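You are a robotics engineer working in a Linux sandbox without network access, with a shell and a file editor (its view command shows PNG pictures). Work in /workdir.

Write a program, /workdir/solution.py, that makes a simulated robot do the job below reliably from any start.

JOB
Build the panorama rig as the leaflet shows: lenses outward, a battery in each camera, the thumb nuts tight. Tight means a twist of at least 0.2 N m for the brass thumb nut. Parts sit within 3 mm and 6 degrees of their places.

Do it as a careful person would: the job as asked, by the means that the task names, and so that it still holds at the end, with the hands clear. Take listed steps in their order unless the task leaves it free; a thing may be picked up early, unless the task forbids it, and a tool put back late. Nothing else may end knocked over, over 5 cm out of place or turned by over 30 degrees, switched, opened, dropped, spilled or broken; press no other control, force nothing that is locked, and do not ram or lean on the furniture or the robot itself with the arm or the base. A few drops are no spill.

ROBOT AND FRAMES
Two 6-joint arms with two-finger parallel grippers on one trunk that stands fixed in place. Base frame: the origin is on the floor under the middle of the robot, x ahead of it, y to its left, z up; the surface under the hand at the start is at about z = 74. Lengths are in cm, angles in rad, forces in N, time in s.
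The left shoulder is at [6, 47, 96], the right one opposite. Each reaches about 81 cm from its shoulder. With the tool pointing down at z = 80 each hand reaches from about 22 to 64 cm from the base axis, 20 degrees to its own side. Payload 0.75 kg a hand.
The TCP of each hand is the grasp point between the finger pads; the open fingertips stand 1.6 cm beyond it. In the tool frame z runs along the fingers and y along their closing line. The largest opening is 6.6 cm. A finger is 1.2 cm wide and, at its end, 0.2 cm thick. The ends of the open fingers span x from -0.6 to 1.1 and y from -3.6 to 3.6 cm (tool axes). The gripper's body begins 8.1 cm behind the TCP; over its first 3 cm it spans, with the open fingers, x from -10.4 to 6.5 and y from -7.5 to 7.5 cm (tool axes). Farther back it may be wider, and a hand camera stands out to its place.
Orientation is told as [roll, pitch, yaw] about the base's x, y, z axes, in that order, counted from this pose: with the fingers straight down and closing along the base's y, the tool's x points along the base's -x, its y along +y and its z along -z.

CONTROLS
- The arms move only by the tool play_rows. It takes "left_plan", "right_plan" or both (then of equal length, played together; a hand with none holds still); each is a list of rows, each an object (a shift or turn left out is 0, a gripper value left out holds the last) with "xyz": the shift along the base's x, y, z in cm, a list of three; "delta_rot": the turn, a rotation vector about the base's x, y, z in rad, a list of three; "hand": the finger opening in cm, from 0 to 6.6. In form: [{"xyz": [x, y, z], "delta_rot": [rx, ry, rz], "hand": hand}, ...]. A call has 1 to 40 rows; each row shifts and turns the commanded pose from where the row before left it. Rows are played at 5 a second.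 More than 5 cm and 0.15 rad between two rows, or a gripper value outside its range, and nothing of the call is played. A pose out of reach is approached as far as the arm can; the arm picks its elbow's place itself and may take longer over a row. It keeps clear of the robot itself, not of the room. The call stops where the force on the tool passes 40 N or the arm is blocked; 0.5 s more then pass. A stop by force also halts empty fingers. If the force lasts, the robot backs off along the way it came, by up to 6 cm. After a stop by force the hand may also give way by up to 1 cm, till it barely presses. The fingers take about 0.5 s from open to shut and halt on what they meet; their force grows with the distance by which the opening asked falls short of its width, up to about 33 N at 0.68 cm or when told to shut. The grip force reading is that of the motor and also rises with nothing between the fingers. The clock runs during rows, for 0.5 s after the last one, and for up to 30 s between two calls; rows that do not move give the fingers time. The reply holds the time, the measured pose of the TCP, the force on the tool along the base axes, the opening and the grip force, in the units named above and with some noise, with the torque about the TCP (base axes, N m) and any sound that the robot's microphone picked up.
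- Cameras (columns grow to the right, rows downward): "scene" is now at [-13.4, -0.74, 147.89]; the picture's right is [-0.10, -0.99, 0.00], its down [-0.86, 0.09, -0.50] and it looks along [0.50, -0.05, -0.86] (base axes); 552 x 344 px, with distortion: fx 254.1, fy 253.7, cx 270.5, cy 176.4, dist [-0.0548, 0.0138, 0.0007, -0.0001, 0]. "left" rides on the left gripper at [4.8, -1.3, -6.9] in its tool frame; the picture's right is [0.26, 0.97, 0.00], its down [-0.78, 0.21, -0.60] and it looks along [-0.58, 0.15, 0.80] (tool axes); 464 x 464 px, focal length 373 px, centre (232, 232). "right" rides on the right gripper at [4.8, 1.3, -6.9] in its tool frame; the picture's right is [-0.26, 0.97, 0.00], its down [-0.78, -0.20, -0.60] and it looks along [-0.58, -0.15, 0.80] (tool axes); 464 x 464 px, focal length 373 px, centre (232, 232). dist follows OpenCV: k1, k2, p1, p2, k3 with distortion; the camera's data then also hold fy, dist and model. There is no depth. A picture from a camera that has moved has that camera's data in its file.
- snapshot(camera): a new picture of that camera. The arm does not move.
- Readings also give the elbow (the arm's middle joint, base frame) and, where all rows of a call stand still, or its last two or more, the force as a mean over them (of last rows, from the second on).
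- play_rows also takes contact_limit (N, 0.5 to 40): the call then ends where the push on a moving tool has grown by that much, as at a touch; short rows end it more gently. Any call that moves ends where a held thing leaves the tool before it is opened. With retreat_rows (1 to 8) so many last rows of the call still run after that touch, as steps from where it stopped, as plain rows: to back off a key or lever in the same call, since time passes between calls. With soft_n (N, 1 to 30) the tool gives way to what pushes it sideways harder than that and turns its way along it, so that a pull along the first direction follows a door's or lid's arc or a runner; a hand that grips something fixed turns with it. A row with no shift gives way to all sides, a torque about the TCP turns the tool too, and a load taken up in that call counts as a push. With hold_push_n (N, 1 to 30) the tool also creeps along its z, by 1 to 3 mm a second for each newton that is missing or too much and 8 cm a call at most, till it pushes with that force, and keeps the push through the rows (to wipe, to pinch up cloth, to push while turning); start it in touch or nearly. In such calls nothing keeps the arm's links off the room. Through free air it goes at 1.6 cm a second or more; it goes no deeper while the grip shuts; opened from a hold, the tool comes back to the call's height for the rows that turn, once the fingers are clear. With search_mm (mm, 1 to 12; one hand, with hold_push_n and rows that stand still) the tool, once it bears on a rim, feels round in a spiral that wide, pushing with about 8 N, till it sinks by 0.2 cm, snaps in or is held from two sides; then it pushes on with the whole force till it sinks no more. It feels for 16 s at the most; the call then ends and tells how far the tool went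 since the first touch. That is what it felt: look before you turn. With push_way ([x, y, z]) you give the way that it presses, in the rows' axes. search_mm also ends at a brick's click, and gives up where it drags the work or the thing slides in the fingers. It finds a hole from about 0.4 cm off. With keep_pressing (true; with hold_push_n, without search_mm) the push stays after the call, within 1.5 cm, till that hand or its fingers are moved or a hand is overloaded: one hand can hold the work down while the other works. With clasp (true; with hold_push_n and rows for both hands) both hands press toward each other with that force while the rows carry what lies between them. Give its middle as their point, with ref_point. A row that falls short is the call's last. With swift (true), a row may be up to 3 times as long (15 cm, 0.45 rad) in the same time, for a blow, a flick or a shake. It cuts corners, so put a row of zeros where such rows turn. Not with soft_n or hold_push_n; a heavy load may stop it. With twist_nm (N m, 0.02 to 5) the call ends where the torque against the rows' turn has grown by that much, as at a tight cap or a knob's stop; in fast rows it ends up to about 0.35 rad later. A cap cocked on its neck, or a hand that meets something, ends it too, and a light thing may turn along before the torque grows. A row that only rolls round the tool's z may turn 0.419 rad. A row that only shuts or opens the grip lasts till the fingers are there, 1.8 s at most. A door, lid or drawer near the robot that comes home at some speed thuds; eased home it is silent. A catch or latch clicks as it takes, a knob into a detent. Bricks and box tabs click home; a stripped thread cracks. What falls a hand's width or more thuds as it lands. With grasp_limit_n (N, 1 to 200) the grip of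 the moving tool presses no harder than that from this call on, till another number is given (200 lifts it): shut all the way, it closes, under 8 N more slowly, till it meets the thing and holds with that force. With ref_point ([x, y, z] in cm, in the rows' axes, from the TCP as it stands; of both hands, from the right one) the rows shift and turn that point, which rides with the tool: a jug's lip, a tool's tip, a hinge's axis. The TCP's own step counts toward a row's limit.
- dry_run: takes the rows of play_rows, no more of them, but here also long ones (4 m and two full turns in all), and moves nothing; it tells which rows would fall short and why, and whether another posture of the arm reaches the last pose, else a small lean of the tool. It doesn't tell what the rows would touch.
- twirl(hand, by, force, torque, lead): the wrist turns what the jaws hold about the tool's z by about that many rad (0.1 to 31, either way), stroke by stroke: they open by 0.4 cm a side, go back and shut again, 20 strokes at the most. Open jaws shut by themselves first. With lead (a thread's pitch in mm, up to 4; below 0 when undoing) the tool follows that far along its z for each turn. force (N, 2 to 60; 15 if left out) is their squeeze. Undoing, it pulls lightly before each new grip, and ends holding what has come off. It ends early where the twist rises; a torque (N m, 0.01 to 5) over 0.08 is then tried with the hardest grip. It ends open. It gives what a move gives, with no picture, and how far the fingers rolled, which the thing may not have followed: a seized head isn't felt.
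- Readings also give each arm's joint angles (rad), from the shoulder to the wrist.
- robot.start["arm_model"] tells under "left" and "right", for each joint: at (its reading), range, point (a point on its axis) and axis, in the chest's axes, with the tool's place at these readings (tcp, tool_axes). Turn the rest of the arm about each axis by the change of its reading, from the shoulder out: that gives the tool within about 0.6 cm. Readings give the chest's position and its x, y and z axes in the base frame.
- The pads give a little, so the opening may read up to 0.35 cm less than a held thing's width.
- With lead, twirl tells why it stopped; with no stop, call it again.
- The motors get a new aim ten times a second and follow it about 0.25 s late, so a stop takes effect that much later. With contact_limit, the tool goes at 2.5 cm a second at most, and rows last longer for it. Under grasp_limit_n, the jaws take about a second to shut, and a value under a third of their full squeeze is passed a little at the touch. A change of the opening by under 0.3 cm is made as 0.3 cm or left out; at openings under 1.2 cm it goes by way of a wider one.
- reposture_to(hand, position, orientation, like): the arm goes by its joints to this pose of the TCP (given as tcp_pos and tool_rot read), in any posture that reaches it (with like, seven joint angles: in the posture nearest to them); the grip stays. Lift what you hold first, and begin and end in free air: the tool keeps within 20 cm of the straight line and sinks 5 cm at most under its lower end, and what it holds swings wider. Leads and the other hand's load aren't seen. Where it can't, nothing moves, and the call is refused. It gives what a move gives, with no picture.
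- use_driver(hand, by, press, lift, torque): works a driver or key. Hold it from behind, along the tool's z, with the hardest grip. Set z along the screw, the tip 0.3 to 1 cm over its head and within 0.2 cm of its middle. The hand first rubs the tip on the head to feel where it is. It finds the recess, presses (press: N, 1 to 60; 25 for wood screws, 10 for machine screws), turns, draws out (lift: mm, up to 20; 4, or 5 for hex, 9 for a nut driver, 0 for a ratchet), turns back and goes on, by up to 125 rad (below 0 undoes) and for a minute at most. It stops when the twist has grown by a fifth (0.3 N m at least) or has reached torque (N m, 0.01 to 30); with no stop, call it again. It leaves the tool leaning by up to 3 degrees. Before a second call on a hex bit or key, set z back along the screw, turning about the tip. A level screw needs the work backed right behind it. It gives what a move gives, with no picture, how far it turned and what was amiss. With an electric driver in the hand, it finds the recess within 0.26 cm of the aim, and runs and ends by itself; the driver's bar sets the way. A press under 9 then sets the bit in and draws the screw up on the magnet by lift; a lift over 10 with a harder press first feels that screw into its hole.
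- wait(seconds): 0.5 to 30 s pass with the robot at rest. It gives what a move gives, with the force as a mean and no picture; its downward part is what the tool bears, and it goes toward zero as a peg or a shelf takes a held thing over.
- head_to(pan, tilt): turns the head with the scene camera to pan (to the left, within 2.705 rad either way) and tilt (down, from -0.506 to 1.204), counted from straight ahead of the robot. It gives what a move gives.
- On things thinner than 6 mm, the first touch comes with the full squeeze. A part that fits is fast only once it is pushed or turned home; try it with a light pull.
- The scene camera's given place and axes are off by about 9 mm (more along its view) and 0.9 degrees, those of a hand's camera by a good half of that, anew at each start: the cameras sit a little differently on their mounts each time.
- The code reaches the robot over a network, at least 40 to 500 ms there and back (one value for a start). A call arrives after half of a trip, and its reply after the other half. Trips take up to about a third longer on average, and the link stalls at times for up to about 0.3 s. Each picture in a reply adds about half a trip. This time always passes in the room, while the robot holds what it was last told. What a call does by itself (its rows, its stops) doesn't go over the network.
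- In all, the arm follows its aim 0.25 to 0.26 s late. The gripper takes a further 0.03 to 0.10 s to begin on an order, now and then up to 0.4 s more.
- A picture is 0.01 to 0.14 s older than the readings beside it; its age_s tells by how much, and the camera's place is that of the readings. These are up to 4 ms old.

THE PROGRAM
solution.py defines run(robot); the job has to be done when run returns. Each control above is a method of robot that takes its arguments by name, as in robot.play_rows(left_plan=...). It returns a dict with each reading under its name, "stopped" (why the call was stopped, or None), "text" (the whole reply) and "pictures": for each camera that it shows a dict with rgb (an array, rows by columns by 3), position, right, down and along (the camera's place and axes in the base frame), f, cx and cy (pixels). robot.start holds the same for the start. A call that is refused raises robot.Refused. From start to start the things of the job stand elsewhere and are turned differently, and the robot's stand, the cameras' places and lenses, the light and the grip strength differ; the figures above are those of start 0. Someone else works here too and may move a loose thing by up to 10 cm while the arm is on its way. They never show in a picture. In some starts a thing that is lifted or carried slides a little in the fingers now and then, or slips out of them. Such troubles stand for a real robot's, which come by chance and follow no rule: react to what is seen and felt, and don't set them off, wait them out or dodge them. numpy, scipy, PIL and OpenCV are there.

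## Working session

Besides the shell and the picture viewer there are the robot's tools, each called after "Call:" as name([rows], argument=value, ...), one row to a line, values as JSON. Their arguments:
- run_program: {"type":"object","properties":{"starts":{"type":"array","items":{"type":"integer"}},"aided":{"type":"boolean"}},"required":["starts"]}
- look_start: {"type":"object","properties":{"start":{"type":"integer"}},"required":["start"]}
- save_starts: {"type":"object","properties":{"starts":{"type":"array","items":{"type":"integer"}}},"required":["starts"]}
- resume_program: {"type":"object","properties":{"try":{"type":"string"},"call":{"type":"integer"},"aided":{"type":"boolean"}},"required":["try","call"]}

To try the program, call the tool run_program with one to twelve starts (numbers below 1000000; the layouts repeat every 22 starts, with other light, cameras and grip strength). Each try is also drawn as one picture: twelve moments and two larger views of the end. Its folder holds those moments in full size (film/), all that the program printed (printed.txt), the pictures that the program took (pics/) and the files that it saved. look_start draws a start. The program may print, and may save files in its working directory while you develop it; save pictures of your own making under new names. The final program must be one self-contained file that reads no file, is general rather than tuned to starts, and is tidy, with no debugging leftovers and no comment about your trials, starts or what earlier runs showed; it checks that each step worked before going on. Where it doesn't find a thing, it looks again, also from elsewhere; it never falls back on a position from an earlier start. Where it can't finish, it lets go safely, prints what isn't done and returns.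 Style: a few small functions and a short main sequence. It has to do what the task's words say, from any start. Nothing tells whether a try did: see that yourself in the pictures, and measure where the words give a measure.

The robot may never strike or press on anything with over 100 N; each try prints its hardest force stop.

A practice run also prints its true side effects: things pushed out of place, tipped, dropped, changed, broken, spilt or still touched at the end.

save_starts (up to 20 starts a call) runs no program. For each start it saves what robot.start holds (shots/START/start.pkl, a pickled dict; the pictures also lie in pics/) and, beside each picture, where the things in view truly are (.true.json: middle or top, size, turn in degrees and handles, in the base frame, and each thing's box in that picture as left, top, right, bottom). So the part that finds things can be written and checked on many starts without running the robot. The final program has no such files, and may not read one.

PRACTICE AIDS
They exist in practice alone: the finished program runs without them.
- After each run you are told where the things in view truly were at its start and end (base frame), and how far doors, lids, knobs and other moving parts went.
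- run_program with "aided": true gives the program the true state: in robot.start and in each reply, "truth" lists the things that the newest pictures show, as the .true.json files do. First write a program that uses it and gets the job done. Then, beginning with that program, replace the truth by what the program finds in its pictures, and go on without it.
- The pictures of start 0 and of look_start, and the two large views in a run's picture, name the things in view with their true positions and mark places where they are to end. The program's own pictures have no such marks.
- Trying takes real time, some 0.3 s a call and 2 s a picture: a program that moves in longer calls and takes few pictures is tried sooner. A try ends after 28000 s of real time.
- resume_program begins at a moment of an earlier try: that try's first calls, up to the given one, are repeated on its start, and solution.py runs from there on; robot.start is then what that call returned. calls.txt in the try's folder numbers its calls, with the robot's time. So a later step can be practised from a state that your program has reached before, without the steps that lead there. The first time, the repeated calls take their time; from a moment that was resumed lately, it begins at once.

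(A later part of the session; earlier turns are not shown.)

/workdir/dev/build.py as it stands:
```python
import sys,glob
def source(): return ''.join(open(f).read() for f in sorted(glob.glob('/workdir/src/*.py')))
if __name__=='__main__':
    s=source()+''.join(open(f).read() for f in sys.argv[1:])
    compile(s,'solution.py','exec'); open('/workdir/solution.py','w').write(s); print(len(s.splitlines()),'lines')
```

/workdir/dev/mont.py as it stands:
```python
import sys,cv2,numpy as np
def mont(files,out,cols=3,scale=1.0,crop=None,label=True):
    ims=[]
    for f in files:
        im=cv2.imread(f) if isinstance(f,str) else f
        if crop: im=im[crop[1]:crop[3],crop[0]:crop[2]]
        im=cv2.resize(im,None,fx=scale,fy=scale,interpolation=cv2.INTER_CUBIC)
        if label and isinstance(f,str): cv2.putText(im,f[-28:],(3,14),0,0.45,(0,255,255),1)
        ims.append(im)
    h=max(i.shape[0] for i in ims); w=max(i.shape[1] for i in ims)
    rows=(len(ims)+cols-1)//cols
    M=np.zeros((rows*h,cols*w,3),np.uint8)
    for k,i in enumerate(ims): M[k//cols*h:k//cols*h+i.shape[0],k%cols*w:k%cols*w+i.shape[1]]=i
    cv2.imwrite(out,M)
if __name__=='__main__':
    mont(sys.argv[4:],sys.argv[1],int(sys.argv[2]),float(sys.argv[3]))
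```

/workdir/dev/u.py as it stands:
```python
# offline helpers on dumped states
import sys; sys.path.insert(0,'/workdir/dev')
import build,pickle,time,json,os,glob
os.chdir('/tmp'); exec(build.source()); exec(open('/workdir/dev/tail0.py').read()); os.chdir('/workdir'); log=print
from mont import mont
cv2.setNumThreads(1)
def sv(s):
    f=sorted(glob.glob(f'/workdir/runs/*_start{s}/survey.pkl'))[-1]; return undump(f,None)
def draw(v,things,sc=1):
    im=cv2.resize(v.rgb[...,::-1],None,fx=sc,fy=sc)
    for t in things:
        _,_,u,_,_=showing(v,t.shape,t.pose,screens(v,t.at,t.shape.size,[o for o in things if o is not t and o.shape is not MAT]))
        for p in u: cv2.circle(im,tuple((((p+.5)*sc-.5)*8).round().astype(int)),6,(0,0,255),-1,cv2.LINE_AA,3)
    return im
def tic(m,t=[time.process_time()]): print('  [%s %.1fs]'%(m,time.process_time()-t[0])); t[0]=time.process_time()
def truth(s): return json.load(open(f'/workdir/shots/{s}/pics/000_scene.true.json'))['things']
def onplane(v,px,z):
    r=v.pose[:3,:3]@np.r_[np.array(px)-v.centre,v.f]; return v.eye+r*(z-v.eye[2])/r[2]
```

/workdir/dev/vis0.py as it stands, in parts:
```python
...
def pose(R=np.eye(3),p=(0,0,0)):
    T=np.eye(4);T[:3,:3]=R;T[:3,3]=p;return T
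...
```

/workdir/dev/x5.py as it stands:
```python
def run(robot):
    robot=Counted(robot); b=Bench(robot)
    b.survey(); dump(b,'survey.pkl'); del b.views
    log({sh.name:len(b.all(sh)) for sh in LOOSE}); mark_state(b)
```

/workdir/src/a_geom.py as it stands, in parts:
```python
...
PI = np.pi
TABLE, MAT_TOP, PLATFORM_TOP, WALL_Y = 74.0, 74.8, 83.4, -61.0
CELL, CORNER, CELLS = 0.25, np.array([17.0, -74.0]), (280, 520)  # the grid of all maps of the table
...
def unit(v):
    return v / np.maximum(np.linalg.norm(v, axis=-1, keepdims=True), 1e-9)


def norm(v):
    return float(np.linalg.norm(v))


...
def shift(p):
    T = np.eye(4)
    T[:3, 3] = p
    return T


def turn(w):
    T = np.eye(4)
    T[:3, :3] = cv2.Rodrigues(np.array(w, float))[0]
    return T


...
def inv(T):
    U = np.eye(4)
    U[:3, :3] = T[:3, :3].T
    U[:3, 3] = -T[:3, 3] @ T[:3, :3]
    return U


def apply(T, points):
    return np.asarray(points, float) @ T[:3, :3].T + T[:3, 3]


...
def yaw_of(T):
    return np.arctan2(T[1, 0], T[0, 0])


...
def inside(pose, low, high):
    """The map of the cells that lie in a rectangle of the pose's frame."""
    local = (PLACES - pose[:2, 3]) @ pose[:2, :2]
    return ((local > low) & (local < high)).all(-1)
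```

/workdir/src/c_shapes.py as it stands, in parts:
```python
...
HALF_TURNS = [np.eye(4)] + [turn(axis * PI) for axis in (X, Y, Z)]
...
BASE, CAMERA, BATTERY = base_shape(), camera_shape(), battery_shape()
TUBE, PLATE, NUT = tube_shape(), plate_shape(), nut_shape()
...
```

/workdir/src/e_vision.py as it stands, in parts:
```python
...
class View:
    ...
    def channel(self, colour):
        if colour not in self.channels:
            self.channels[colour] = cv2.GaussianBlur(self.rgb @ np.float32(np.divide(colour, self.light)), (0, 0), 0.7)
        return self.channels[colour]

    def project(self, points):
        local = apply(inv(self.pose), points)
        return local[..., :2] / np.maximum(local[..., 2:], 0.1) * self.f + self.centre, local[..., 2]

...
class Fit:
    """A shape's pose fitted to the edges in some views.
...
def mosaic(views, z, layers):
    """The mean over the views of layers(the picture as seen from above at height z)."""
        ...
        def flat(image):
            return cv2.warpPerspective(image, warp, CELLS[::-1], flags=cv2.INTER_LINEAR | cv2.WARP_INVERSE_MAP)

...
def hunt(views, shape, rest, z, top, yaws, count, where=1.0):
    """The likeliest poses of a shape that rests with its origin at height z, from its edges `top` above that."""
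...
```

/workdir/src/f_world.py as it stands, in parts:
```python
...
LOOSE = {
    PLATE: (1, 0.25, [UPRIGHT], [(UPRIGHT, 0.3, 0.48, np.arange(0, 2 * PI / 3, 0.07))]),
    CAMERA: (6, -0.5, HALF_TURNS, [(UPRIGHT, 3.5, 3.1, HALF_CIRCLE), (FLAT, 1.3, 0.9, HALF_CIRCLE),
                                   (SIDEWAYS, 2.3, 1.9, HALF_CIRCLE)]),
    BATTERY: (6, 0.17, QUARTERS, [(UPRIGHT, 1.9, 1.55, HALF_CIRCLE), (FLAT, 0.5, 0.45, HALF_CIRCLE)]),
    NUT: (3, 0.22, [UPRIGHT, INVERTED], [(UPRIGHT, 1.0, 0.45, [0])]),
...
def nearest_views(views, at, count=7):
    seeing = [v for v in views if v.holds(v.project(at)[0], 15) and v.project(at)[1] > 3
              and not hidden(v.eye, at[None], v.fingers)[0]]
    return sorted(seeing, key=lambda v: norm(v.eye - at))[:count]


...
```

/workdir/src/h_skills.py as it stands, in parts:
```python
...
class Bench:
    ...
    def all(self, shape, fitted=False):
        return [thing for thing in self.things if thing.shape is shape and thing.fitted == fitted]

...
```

View /workdir/view/a.png

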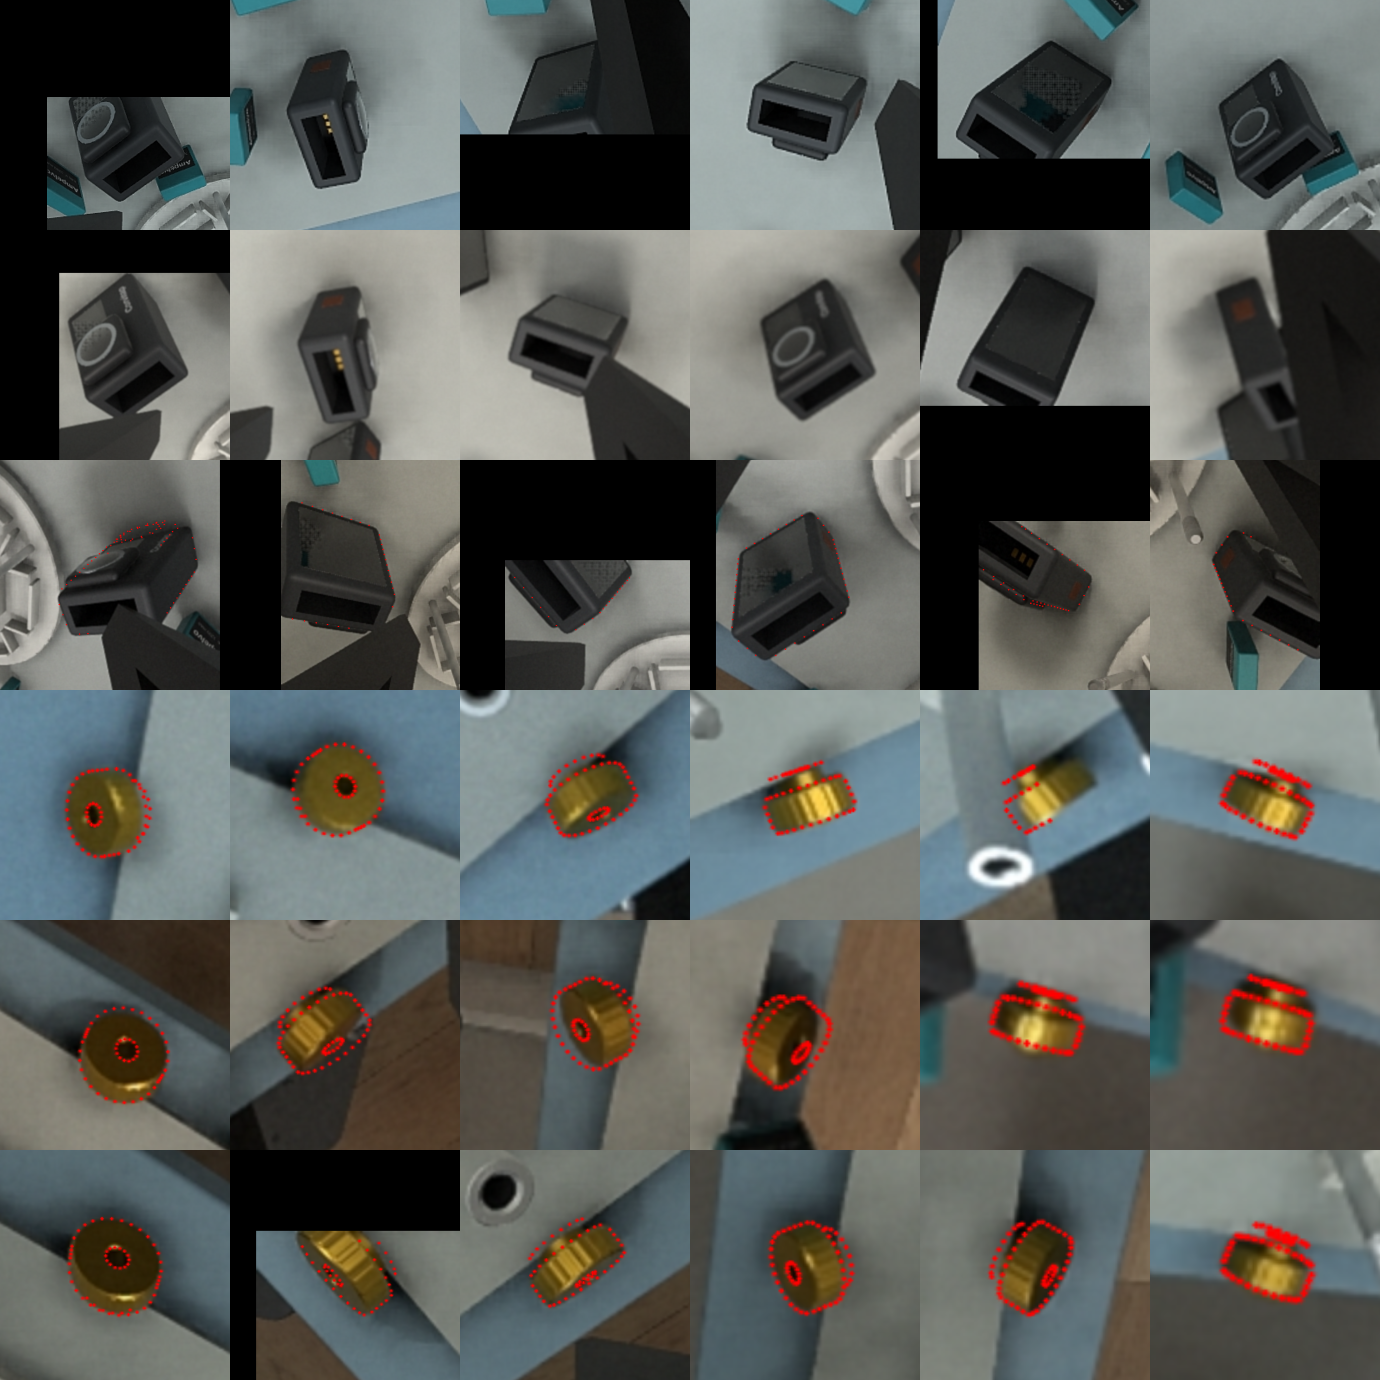

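```bash
cd /workdir && cat > dev/q.py <<'E'
from u import *
def face(v,T,hx,hy,s=70):
    # picture rectified on the plane z=0 of T
    g=np.stack(np.meshgrid(np.arange(-hx*s,hx*s)/s,np.arange(-hy*s,hy*s)/s),-1); P=apply(T,np.concatenate([g,0*g[...,:1]],-1))
    im=cv2.remap(v.rgb[...,::-1].copy(),v.project(P)[0].astype(np.float32),None,cv2.INTER_CUBIC); im=np.clip((im/255.)**.6*255,0,255).astype(np.uint8)
    cv2.drawMarker(im,(int(hx*s),int(hy*s)),(0,0,255),cv2.MARKER_CROSS,12); return im
ims=[];bi=[];ni=[]
for s in (1,2,3,4,9,13):
    b=sv(s)
    for t in b.all(CAMERA):
        for v in nearest_views(b.views,t.at,9):
            e=unit(apply(inv(t.pose),v.eye)-Z*.7)
            if abs(e[0]/e[2])<.12 and abs(e[1]/e[2])<.3 and e[2]>0: ims.append((norm(v.eye-t.at),face(v,t.pose@shift(Z*.7)@turn(Z*PI/2),2.2,1.2,52)))
    for t in b.all(BATTERY):
        if abs(t.pose[2,2])<.5:
            for sg in(-1,1):
              for v in nearest_views(b.views,t.at,12):
                e=unit(apply(inv(t.pose),v.eye))
                if e[2]*sg>.4: bi.append((norm(v.eye-t.at)/abs(e[2])+100*(sg>0),face(v,t.pose@shift(Z*1.7*sg)@turn(Z*PI/2),2.2,1.2,52)))
ims=[i for _,i in sorted(ims,key=lambda x:x[0])[:12]]; bi=[i for _,i in sorted(bi,key=lambda x:x[0])]
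print(len(ims),len(bi)); mont(ims+bi[:18],'view/a.png',6,1)
E
python3 dev/q.py
```

```text
8 31
```

View /workdir/view/a.png

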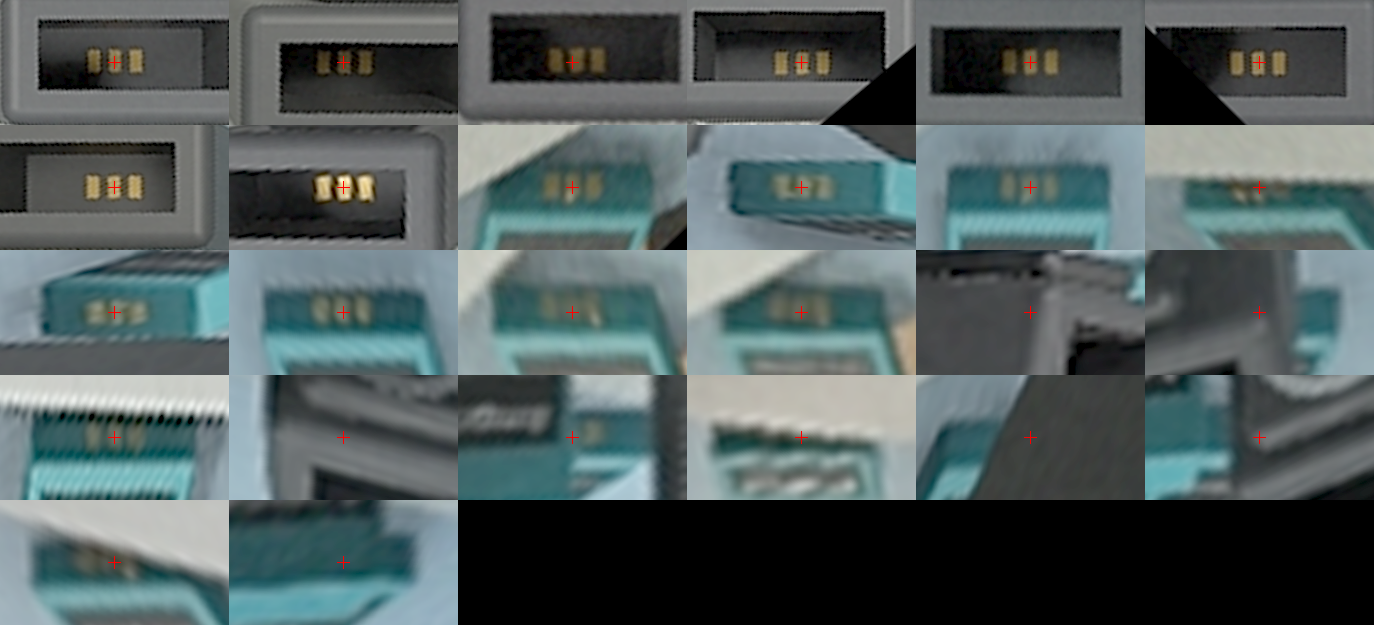

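```bash
cd /workdir && cat > dev/q.py <<'E'
from u import *
import u
for s,at in((5,(55.8,10.5,78.1)),(7,(54.2,8.9,78.1)),(4,(38.4,-6.4,78.1))):
    b=sv(s); at=np.array(at); views=b.views; shape=CAMERA
    others=[t for t in b.things if t.shape not in (CAMERA,BATTERY,NUT)]
    table = inside(b.mat.pose, (-21, -61), (45, 61)) & ~inside(b.leaflet.pose, (0, -22), (40, 22))
    _, least, _, rests = LOOSE[shape]; print(s)
    for rest, z, top, yaws in rests:
        likeness = mosaic(views, TABLE + 0.4 + z, lambda view, flat: flat(np.float32(view.channel(shape.colour) > least)))
        likeness = cv2.GaussianBlur(likeness, (0, 0), 0.3 * min(shape.size, 3) / CELL)
        for k,(sc,g) in enumerate(hunt(views, shape, rest, TABLE + 0.4 + z, top, yaws, 18, table * likeness)):
            if norm((g[:3,3]-at)[:2])<4:
                V=nearest_views(views,g[:3,3]); r=Fit(shape,g,V,others,(12,8,5))
                print('  ',z,k,'%.2f'%sc,g[:3,3],round(np.degrees(yaw_of(g))),'rough %.2f'%r.support,r.pose[:3,3],[(round(f.support,2),round(f.merit)) for f in (Fit(shape, r.pose @ tw, V, others, (6, 4, 3, 2)) for tw in HALF_TURNS)])
E
python3 dev/q.py
```

```text
5
   3.5 4 0.21 [56.75  9.5  77.9 ] 12 rough 0.21 [56.32  9.55 78.03] [(np.float64(0.22), -113), (np.float64(0.25), -59), (np.float64(0.19), -108), (np.float64(0.2), -157)]
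   1.3 3 0.15 [55.5   9.75 75.7 ] 36 rough 0.22 [55.3   9.52 76.3 ] [(np.float64(0.21), -73), (np.float64(0.18), -87), (np.float64(0.17), -169), (np.float64(0.19), -149)]
   2.3 4 0.11 [57.    9.75 76.7 ] 156 rough 0.16 [56.96 10.06 76.99] [(np.float64(0.17), -110), (np.float64(0.18), -147), (np.float64(0.18), -135), (np.float64(0.18), -92)]
   2.3 5 0.11 [55.75  8.5  76.7 ] 120 rough 0.22 [55.54  8.46 77.03] [(np.float64(0.24), -86), (np.float64(0.18), -123), (np.float64(0.19), -114), (np.float64(0.22), -87)]
7
   3.5 5 0.19 [55.25  8.5  77.9 ] 24 rough 0.23 [55.03  9.13 78.07] [(np.float64(0.25), -98), (np.float64(0.3), -44), (np.float64(0.28), -55), (np.float64(0.22), -120)]
   1.3 2 0.18 [54.5  8.  75.7] 84 rough 0.24 [54.35  7.44 76.18] [(np.float64(0.24), -74), (np.float64(0.21), -82), (np.float64(0.15), -206), (np.float64(0.16), -188)]
   2.3 6 0.11 [55.75  8.25 76.7 ] 156 rough 0.13 [55.48  8.34 76.78] [(np.float64(0.15), -125), (np.float64(0.12), -172), (np.float64(0.15), -137), (np.float64(0.14), -120)]
   2.3 7 0.10 [53.25  8.   76.7 ] 0 rough 0.14 [53.51  8.06 76.41] [(np.float64(0.15), -120), (np.float64(0.15), -126), (np.float64(0.17), -97), (np.float64(0.15), -100)]
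4
   3.5 4 0.24 [37.5 -6.5 77.9] 84 rough 0.35 [37.79 -6.14 78.1 ] [(np.float64(0.36), -61), (np.float64(0.47), 13), (np.float64(0.63), 67), (np.float64(0.37), -41)]
   1.3 3 0.18 [37.75 -5.75 75.7 ] 132 rough 0.18 [37.46 -5.67 75.89] [(np.float64(0.19), -54), (np.float64(0.19), -65), (np.float64(0.16), -158), (np.float64(0.14), -133)]
   2.3 5 0.11 [38.5  -6.75 76.7 ] 132 rough 0.14 [38.23 -6.98 77.02] [(np.float64(0.16), -136), (np.float64(0.14), -114), (np.float64(0.12), -128), (np.float64(0.15), -138)]
```

```bash
cd /workdir && python3 dev/build.py dev/tail0.py dev/x5.py
```

```text
1292 lines
```

Call:
run_program(starts=[10,11,12,14,15,16,17,18,19])

```text
start 10: the program ran to its end; ended at 202 s after 81 calls; force stops 0; side effects: none; picture: runs/021_start10/film.png
truly, at the start (base frame, cm): rig base middle [47.3, -1.8, 79.9], turned -90.0 degrees; rig camera middle [41.6, 30.0, 78.1], turned -126.0 degrees; teal battery middle [27.4, 34.3, 76.5], turned -94.0 degrees; rig camera middle [26.9, 7.5, 78.1], turned -93.0 degrees; teal battery middle [33.9, 38.0, 76.5], turned -134.0 degrees; rig camera middle [67.6, 34.1, 77.3], turned 116.0 degrees; teal battery middle [38.7, 17.9, 76.5], turned 40.0 degrees; rig camera middle [52.2, 31.2, 78.1], turned -98.0 degrees; teal battery middle [57.7, 27.6, 76.5], turned 44.0 degrees; rig camera middle [54.1, 37.5, 78.1], turned -10.0 degrees; teal battery middle [43.9, 20.3, 76.5], turned -57.0 degrees; rig camera middle [46.9, 13.5, 78.1], turned 171.0 degrees; teal battery middle [42.1, 37.9, 76.5], turned -42.0 degrees; blue top plate middle [47.6, -24.7, 76.2], turned -70.0 degrees; spacer tube middle [32.7, -17.7, 79.5], turned -90.0 degrees; spacer tube middle [32.7, -22.7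, 79.5], turned -90.0 degrees
truly, at the end (base frame, cm): rig base middle [47.3, -1.8, 79.9], turned -90.0 degrees; rig camera middle [41.6, 30.0, 78.1], turned -126.0 degrees; teal battery middle [27.4, 34.3, 76.5], turned -94.0 degrees; rig camera middle [26.9, 7.5, 78.1], turned -93.0 degrees; teal battery middle [33.9, 38.0, 76.5], turned -134.0 degrees; teal battery middle [38.7, 17.9, 76.5], turned 40.0 degrees; rig camera middle [52.2, 31.2, 78.1], turned -98.0 degrees; teal battery middle [57.7, 27.6, 76.5], turned 44.0 degrees; rig camera middle [54.1, 37.5, 78.1], turned -10.0 degrees; teal battery middle [43.9, 20.3, 76.5], turned -57.0 degrees; rig camera middle [46.9, 13.5, 78.1], turned 171.0 degrees; teal battery middle [42.1, 37.9, 76.5], turned -42.0 degrees; blue top plate middle [47.6, -24.7, 76.2], turned -70.0 degrees; spacer tube middle [32.7, -17.7, 79.5], turned -90.0 degrees; spacer tube middle [32.7, -22.7, 79.5], turned -90.0 degrees; spacer tube middle [32.7, -27.7, 79.5], turned -90.0 degrees

start 11: the program ran to its end; ended at 201 s after 86 calls; force stops 0; side effects: none; picture: runs/021_start11/film.png
truly, at the start (base frame, cm): rig base middle [52.9, -0.2, 79.9], turned -90.0 degrees; rig camera middle [46.6, 33.8, 78.1], turned 44.0 degrees; teal battery middle [34.4, 9.7, 76.5], turned 51.0 degrees; rig camera middle [63.9, 14.9, 78.1], turned 93.0 degrees; teal battery middle [33.5, 18.1, 76.5], turned 83.0 degrees; rig camera middle [51.9, 43.7, 75.5], turned -136.0 degrees; teal battery middle [68.2, 25.4, 74.5], turned -105.0 degrees; rig camera middle [57.5, 32.9, 78.1], turned -98.0 degrees; teal battery middle [37.4, 35.1, 76.5], turned -56.0 degrees; rig camera middle [47.4, 18.3, 78.1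], turned 111.0 degrees; teal battery middle [34.2, 27.4, 76.5], turned 43.0 degrees; rig camera middle [35.4, 2.3, 78.1], turned 19.0 degrees; teal battery middle [64.6, 23.6, 76.5], turned 22.0 degrees; blue top plate middle [54.8, -21.7, 76.2], turned 21.0 degrees; spacer tube middle [38.5, -16.2, 79.5], turned -90.0 degrees; spacer tube middle [38.5, -21.2, 79.5], turned -90.0 degrees
truly, at the end (base frame, cm): rig base middle [52.9, -0.2, 79.9], turned -90.0 degrees; rig camera middle [46.6, 33.8, 78.1], turned 44.0 degrees; teal battery middle [34.4, 9.7, 76.5], turned 51.0 degrees; rig camera middle [63.9, 14.9, 78.1], turned 93.0 degrees; teal battery middle [33.5, 18.1, 76.5], turned 83.0 degrees; rig camera middle [51.9, 43.7, 75.5], turned -136.0 degrees; teal battery middle [68.2, 25.4, 74.5], turned -105.0 degrees; rig camera middle [57.5, 32.9, 78.1], turned -98.0 degrees; teal battery middle [37.4, 35.1, 76.5], turned -56.0 degrees; rig camera middle [47.4, 18.3, 78.1], turned 111.0 degrees; teal battery middle [34.2, 27.4, 76.5], turned 43.0 degrees; rig camera middle [35.4, 2.3, 78.1], turned 19.0 degrees; teal battery middle [64.6, 23.6, 76.5], turned 22.0 degrees; blue top plate middle [54.8, -21.7, 76.2], turned 21.0 degrees; spacer tube middle [38.5, -16.2, 79.5], turned -90.0 degrees; spacer tube middle [38.5, -21.2, 79.5], turned -90.0 degrees

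start 12: the program ran to its end; ended at 230 s after 83 calls; force stops 0; side effects: none; picture: runs/021_start12/film.png
truly, at the start (base frame, cm): rig base middle [53.0, -2.0, 79.9], turned -90.0 degrees; rig camera middle [49.7, 31.0, 78.1], turned -84.0 degrees; teal battery middle [64.4, 15.5, 76.5], turned -25.0 degrees; rig camera middle [51.2, 19.2, 78.1], turned 79.0 degrees; teal battery middle [33.3, 27.7, 76.5], turned -78.0 degrees; rig camera middle [50.1, 43.2, 75.5], turned 169.0 degrees; teal battery middle [59.6, 41.2, 75.6], turned -6.0 degrees; rig camera middle [57.0, 29.2, 78.1], turned 0.0 degrees; teal battery middle [38.7, -9.0, 76.5], turned -148.0 degrees; rig camera middle [57.1, 16.1, 78.1], turned -73.0 degrees; teal battery middle [30.8, -7.2, 76.1], turned 160.0 degrees; rig camera middle [41.9, 36.3, 78.1], turned 13.0 degrees; teal battery middle [39.8, 8.5, 76.5], turned 25.0 degrees; blue top plate middle [53.5, -24.9, 76.2], turned -70.0 degrees; spacer tube middle [38.5, -18.0, 79.5], turned -90.0 degrees; spacer tube middle [38.5, -23.0, 79.5], turned -90.0 degrees
truly, at the end (base frame, cm): rig base middle [53.0, -2.0, 79.9], turned -90.0 degrees; rig camera middle [49.7, 31.0, 78.1], turned -84.0 degrees; rig camera middle [51.2, 19.2, 78.1], turned 79.0 degrees; teal battery middle [33.3, 27.7, 76.5], turned -78.0 degrees; rig camera middle [50.1, 43.2, 75.5], turned 169.0 degrees; teal battery middle [59.6, 41.2, 75.6], turned -6.0 degrees; rig camera middle [57.0, 29.2, 78.1], turned 0.0 degrees; teal battery middle [38.7, -9.0, 76.5], turned -148.0 degrees; rig camera middle [57.1, 16.1, 78.1], turned -73.0 degrees; teal battery middle [30.8, -7.2, 76.1], turned 160.0 degrees; rig camera middle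 [41.9, 36.3, 78.1], turned 13.0 degrees; teal battery middle [39.8, 8.5, 76.5], turned 25.0 degrees; blue top plate middle [53.5, -24.9, 76.2], turned -70.0 degrees; spacer tube middle [38.5, -18.0, 79.5], turned -90.0 degrees; spacer tube middle [38.5, -23.0, 79.5], turned -90.0 degrees; spacer tube middle [38.5, -28.0, 79.5], turned -90.0 degrees

start 14: the program ran to its end; ended at 197 s after 82 calls; force stops 0; side effects: none; picture: runs/021_start14/film.png
truly, at the start (base frame, cm): rig base middle [50.1, -4.7, 79.9], turned 89.0 degrees; rig camera middle [42.4, 27.1, 78.1], turned 165.0 degrees; teal battery middle [43.7, 15.0, 76.5], turned 50.0 degrees; rig camera middle [59.8, 22.9, 78.1], turned -7.0 degrees; teal battery middle [40.8, 18.8, 76.5], turned -3.0 degrees; rig camera middle [28.9, 37.6, 75.5], turned -148.0 degrees; teal battery middle [29.2, -11.2, 76.5], turned -36.0 degrees; rig camera middle [52.7, 26.0, 78.1], turned -98.0 degrees; teal battery middle [29.1, -5.5, 76.5], turned 40.0 degrees; rig camera middle [29.8, 4.3, 78.1], turned 4.0 degrees; teal battery middle [35.3, -17.2, 76.5], turned -23.0 degrees; rig camera middle [55.2, 34.9, 77.7], turned -124.0 degrees; teal battery middle [63.5, 18.6, 74.5], turned -66.0 degrees; blue top plate middle [53.5, -27.8, 76.2], turned 88.0 degrees; spacer tube middle [33.5, -23.0, 79.5], turned -90.0 degrees; spacer tube middle [33.5, -28.0, 79.5], turned -90.0 degrees
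truly, at the end (base frame, cm): rig base middle [50.1, -4.7, 79.9], turned 89.0 degrees; rig camera middle [42.4, 27.1, 78.1], turned 165.0 degrees; teal battery middle [43.7, 15.0, 76.5], turned 50.0 degrees; rig camera middle [59.8, 22.9, 78.1], turned -7.0 degrees; teal battery middle [40.8, 18.8, 76.5], turned -3.0 degrees; rig camera middle [28.9, 37.6, 75.5], turned -148.0 degrees; teal battery middle [29.2, -11.2, 76.5], turned -36.0 degrees; rig camera middle [52.7, 26.0, 78.1], turned -98.0 degrees; teal battery middle [29.1, -5.5, 76.5], turned 40.0 degrees; rig camera middle [29.8, 4.3, 78.1], turned 4.0 degrees; teal battery middle [35.3, -17.2, 76.5], turned -23.0 degrees; rig camera middle [55.2, 34.9, 77.7], turned -124.0 degrees; blue top plate middle [53.5, -27.8, 76.2], turned 88.0 degrees; spacer tube middle [33.5, -23.0, 79.5], turned -90.0 degrees; spacer tube middle [33.5, -28.0, 79.5], turned -90.0 degrees; spacer tube middle [33.5, -33.0, 79.5], turned -90.0 degrees

start 15: the program ran to its end; ended at 213 s after 85 calls; force stops 0; side effects: none; picture: runs/021_start15/film.png
truly, at the start (base frame, cm): rig base middle [48.0, -7.0, 79.9], turned -90.0 degrees; rig camera middle [44.7, 26.0, 78.1], turned -84.0 degrees; teal battery middle [29.0, 27.2, 76.5], turned 83.0 degrees; rig camera middle [55.4, 17.0, 78.1], turned -103.0 degrees; teal battery middle [39.3, 35.3, 75.7], turned 14.0 degrees; rig camera middle [33.9, -14.7, 78.1], turned 43.0 degrees; teal battery middle [28.6, -8.9, 76.5], turned 176.0 degrees; rig camera middle [52.7, 26.0, 78.1], turned -98.0 degrees; teal battery middle [62.2, 5.5, 75.7], turned 145.0 degrees; rig camera middle [44.6, 35.2, 77.7], turned 98.0 degrees; teal battery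 middle [49.0, 19.5, 76.5], turned 29.0 degrees; rig camera middle [29.2, -2.9, 78.1], turned -90.0 degrees; teal battery middle [26.8, -18.9, 75.7], turned 87.0 degrees; blue top plate middle [54.4, -37.4, 76.2], turned -102.0 degrees; spacer tube middle [33.5, -23.0, 79.5], turned -90.0 degrees; spacer tube middle [33.5, -28.0, 79.5], turned -90.0 degrees
truly, at the end (base frame, cm): rig base middle [48.0, -7.0, 79.9], turned -90.0 degrees; rig camera middle [44.7, 26.0, 78.1], turned -84.0 degrees; teal battery middle [29.0, 27.2, 76.5], turned 83.0 degrees; rig camera middle [55.4, 17.0, 78.1], turned -103.0 degrees; teal battery middle [39.3, 35.3, 75.7], turned 14.0 degrees; rig camera middle [33.9, -14.7, 78.1], turned 43.0 degrees; teal battery middle [28.6, -8.9, 76.5], turned 176.0 degrees; rig camera middle [52.7, 26.0, 78.1], turned -98.0 degrees; rig camera middle [44.6, 35.2, 77.7], turned 98.0 degrees; teal battery middle [49.0, 19.5, 76.5], turned 29.0 degrees; rig camera middle [29.2, -2.9, 78.1], turned -90.0 degrees; teal battery middle [26.8, -18.9, 75.7], turned 87.0 degrees; blue top plate middle [54.4, -37.4, 76.2], turned -102.0 degrees; spacer tube middle [33.5, -23.0, 79.5], turned -90.0 degrees; spacer tube middle [33.5, -28.0, 79.5], turned -90.0 degrees; spacer tube middle [33.5, -33.0, 79.5], turned -90.0 degrees

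start 16: the program ran to its end; ended at 208 s after 84 calls; force stops 0; side effects: none; picture: runs/021_start16/film.png
truly, at the start (base frame, cm): rig base middle [54.8, -4.4, 79.9], turned -176.0 degrees; rig camera middle [49.1, 33.6, 78.1], turned -127.0 degrees; teal battery middle [38.9, 35.1, 76.5], turned 67.0 degrees; rig camera middle [56.6, 39.5, 77.8], turned 61.0 degrees; teal battery middle [48.7, 21.1, 76.5], turned -8.0 degrees; rig camera middle [54.2, 10.2, 78.1], turned -7.0 degrees; teal battery middle [33.2, 35.7, 76.5], turned -41.0 degrees; rig camera middle [57.7, 31.0, 78.1], turned -98.0 degrees; teal battery middle [30.7, 28.0, 75.7], turned -98.0 degrees; rig camera middle [75.3, 21.5, 77.3], turned -111.0 degrees; teal battery middle [50.6, 15.9, 76.5], turned 6.0 degrees; rig camera middle [62.2, 11.4, 78.1], turned -144.0 degrees; teal battery middle [33.7, 13.0, 76.5], turned -103.0 degrees; blue top plate middle [54.6, -25.9, 76.2], turned 88.0 degrees; spacer tube middle [38.5, -18.0, 79.5], turned -90.0 degrees; spacer tube middle [38.5, -23.0, 79.5], turned -90.0 degrees
truly, at the end (base frame, cm): rig base middle [54.8, -4.4, 79.9], turned -176.0 degrees; rig camera middle [49.1, 33.6, 78.1], turned -127.0 degrees; teal battery middle [38.9, 35.1, 76.5], turned 67.0 degrees; rig camera middle [56.6, 39.5, 77.8], turned 61.0 degrees; teal battery middle [48.7, 21.1, 76.5], turned -8.0 degrees; rig camera middle [54.2, 10.2, 78.1], turned -7.0 degrees; teal battery middle [33.2, 35.7, 76.5], turned -41.0 degrees; rig camera middle [57.7, 31.0, 78.1], turned -98.0 degrees; teal battery middle [30.7, 28.0, 75.7], turned -98.0 degrees; rig camera middle [75.3, 21.5, 77.3], turned -111.0 degrees; teal battery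 middle [50.6, 15.9, 76.5], turned 6.0 degrees; rig camera middle [62.2, 11.4, 78.1], turned -144.0 degrees; teal battery middle [33.7, 13.0, 76.5], turned -103.0 degrees; blue top plate middle [54.6, -25.9, 76.2], turned 88.0 degrees; spacer tube middle [38.5, -18.0, 79.5], turned -90.0 degrees; spacer tube middle [38.5, -23.0, 79.5], turned -90.0 degrees

start 17: the program ran to its end; ended at 207 s after 82 calls; force stops 0; side effects: none; picture: runs/021_start17/film.png
truly, at the start (base frame, cm): rig base middle [53.4, 0.2, 79.9], turned -88.0 degrees; rig camera middle [45.8, 31.4, 78.1], turned 143.0 degrees; teal battery middle [61.4, 38.6, 76.5], turned 121.0 degrees; rig camera middle [57.5, 18.7, 78.1], turned 97.0 degrees; teal battery middle [63.6, 25.3, 76.5], turned -29.0 degrees; rig camera middle [39.1, 10.8, 78.1], turned -174.0 degrees; teal battery middle [39.0, 34.7, 76.5], turned -158.0 degrees; rig camera middle [57.0, 33.4, 78.1], turned -96.0 degrees; teal battery middle [31.5, -4.6, 76.1], turned -169.0 degrees; rig camera middle [51.3, 18.9, 78.1], turned -14.0 degrees; teal battery middle [64.4, 31.3, 76.5], turned 121.0 degrees; rig camera middle [46.1, 44.0, 75.5], turned 45.0 degrees; teal battery middle [36.2, 1.8, 76.5], turned -8.0 degrees; blue top plate middle [55.9, -21.2, 76.2], turned 72.0 degrees; spacer tube middle [39.5, -16.3, 79.5], turned -88.0 degrees; spacer tube middle [39.7, -21.3, 79.5], turned -88.0 degrees
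truly, at the end (base frame, cm): rig base middle [53.4, 0.2, 79.9], turned -88.0 degrees; rig camera middle [45.8, 31.4, 78.1], turned 143.0 degrees; teal battery middle [61.4, 38.6, 76.5], turned 121.0 degrees; rig camera middle [57.5, 18.7, 78.1], turned 97.0 degrees; teal battery middle [63.6, 25.3, 76.5], turned -29.0 degrees; rig camera middle [39.1, 10.8, 78.1], turned -174.0 degrees; teal battery middle [39.0, 34.7, 76.5], turned -158.0 degrees; rig camera middle [57.0, 33.4, 78.1], turned -96.0 degrees; teal battery middle [31.5, -4.6, 76.1], turned -169.0 degrees; rig camera middle [51.3, 18.9, 78.1], turned -14.0 degrees; teal battery middle [64.4, 31.3, 76.5], turned 121.0 degrees; rig camera middle [46.1, 44.0, 75.5], turned 45.0 degrees; teal battery middle [36.2, 1.8, 76.5], turned -8.0 degrees; blue top plate middle [55.9, -21.2, 76.2], turned 72.0 degrees; spacer tube middle [39.5, -16.3, 79.5], turned -88.0 degrees; spacer tube middle [39.7, -21.3, 79.5], turned -88.0 degrees

start 18: the program ran to its end; ended at 224 s after 82 calls; force stops 0; side effects: none; picture: runs/021_start18/film.png
truly, at the start (base frame, cm): rig base middle [48.5, -5.8, 79.9], turned -89.0 degrees; rig camera middle [46.3, 29.5, 78.1], turned 43.0 degrees; teal battery middle [38.9, 13.8, 76.5], turned -74.0 degrees; rig camera middle [26.6, 2.8, 77.9], turned 28.0 degrees; teal battery middle [58.3, 20.8, 76.5], turned -160.0 degrees; rig camera middle [44.2, 11.7, 78.1], turned 114.0 degrees; teal battery middle [28.6, 13.6, 76.5], turned -82.0 degrees; rig camera middle [52.7, 27.3, 78.1], turned -97.0 degrees; teal battery middle [58.1, 15.7, 76.5], turned -113.0 degrees; rig camera middle [35.6, 5.0, 78.1], turned -176.0 degrees; teal battery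 middle [33.7, -8.7, 76.5], turned 173.0 degrees; rig camera middle [65.2, 29.7, 75.5], turned -110.0 degrees; teal battery middle [29.4, 29.6, 76.5], turned -178.0 degrees; blue top plate middle [49.3, -28.6, 76.2], turned -69.0 degrees; spacer tube middle [34.2, -22.0, 79.5], turned -89.0 degrees; spacer tube middle [34.3, -27.0, 79.5], turned -89.0 degrees
truly, at the end (base frame, cm): rig base middle [48.5, -5.8, 79.9], turned -89.0 degrees; rig camera middle [46.3, 29.5, 78.1], turned 43.0 degrees; teal battery middle [38.9, 13.8, 76.5], turned -74.0 degrees; rig camera middle [26.6, 2.8, 77.9], turned 28.0 degrees; teal battery middle [58.3, 20.8, 76.5], turned -160.0 degrees; rig camera middle [44.2, 11.7, 78.1], turned 114.0 degrees; teal battery middle [28.6, 13.6, 76.5], turned -82.0 degrees; rig camera middle [52.7, 27.3, 78.1], turned -97.0 degrees; teal battery middle [58.1, 15.7, 76.5], turned -113.0 degrees; rig camera middle [35.6, 5.0, 78.1], turned -176.0 degrees; teal battery middle [33.7, -8.7, 76.5], turned 173.0 degrees; rig camera middle [65.2, 29.7, 75.5], turned -110.0 degrees; teal battery middle [29.4, 29.6, 76.5], turned -178.0 degrees; blue top plate middle [49.3, -28.6, 76.2], turned -69.0 degrees; spacer tube middle [34.2, -22.0, 79.5], turned -89.0 degrees; spacer tube middle [34.3, -27.0, 79.5], turned -89.0 degrees

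start 19: the program ran to its end; ended at 222 s after 84 calls; force stops 0; side effects: none; picture: runs/021_start19/film.png
truly, at the start (base frame, cm): rig base middle [49.0, -6.0, 79.9], turned -90.0 degrees; rig camera middle [50.4, 29.2, 78.1], turned -16.0 degrees; teal battery middle [55.5, 16.3, 76.5], turned 52.0 degrees; rig camera middle [48.8, 39.6, 77.3], turned -69.0 degrees; teal battery middle [63.6, 10.4, 75.0], turned 118.0 degrees; rig camera middle [56.4, 23.0, 78.1], turned 142.0 degrees; teal battery middle [61.1, 30.9, 76.5], turned -88.0 degrees; rig camera middle [40.6, 24.0, 78.1], turned 94.0 degrees; teal battery middle [47.0, 18.0, 76.5], turned 100.0 degrees; rig camera middle [29.0, 31.6, 78.1], turned -1.0 degrees; teal battery middle [51.9, 10.7, 76.5], turned 40.0 degrees; rig camera middle [33.5, -8.5, 78.1], turned 162.0 degrees; teal battery middle [30.5, -15.7, 76.5], turned -101.0 degrees; blue top plate middle [52.7, -26.7, 76.2], turned 93.0 degrees; spacer tube middle [34.4, -21.9, 79.5], turned -90.0 degrees; spacer tube middle [34.4, -26.9, 79.5], turned -90.0 degrees
truly, at the end (base frame, cm): rig base middle [49.0, -6.0, 79.9], turned -90.0 degrees; rig camera middle [50.4, 29.2, 78.1], turned -16.0 degrees; teal battery middle [55.5, 16.3, 76.5], turned 52.0 degrees; rig camera middle [48.8, 39.6, 77.3], turned -69.0 degrees; rig camera middle [56.4, 23.0, 78.1], turned 142.0 degrees; teal battery middle [61.1, 30.9, 76.5], turned -88.0 degrees; rig camera middle [40.6, 24.0, 78.1], turned 94.0 degrees; teal battery middle [47.0, 18.0, 76.5], turned 100.0 degrees; rig camera middle [29.0, 31.6, 78.1], turned -1.0 degrees; teal battery middle [51.9, 10.7, 76.5], turned 40.0 degrees; rig camera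 middle [33.5, -8.5, 78.1], turned 162.0 degrees; teal battery middle [30.5, -15.7, 76.5], turned -101.0 degrees; blue top plate middle [52.7, -26.7, 76.2], turned 93.0 degrees; spacer tube middle [34.4, -21.9, 79.5], turned -90.0 degrees; spacer tube middle [34.4, -26.9, 79.5], turned -90.0 degrees; spacer tube middle [34.4, -31.9, 79.5], turned -90.0 degrees
```

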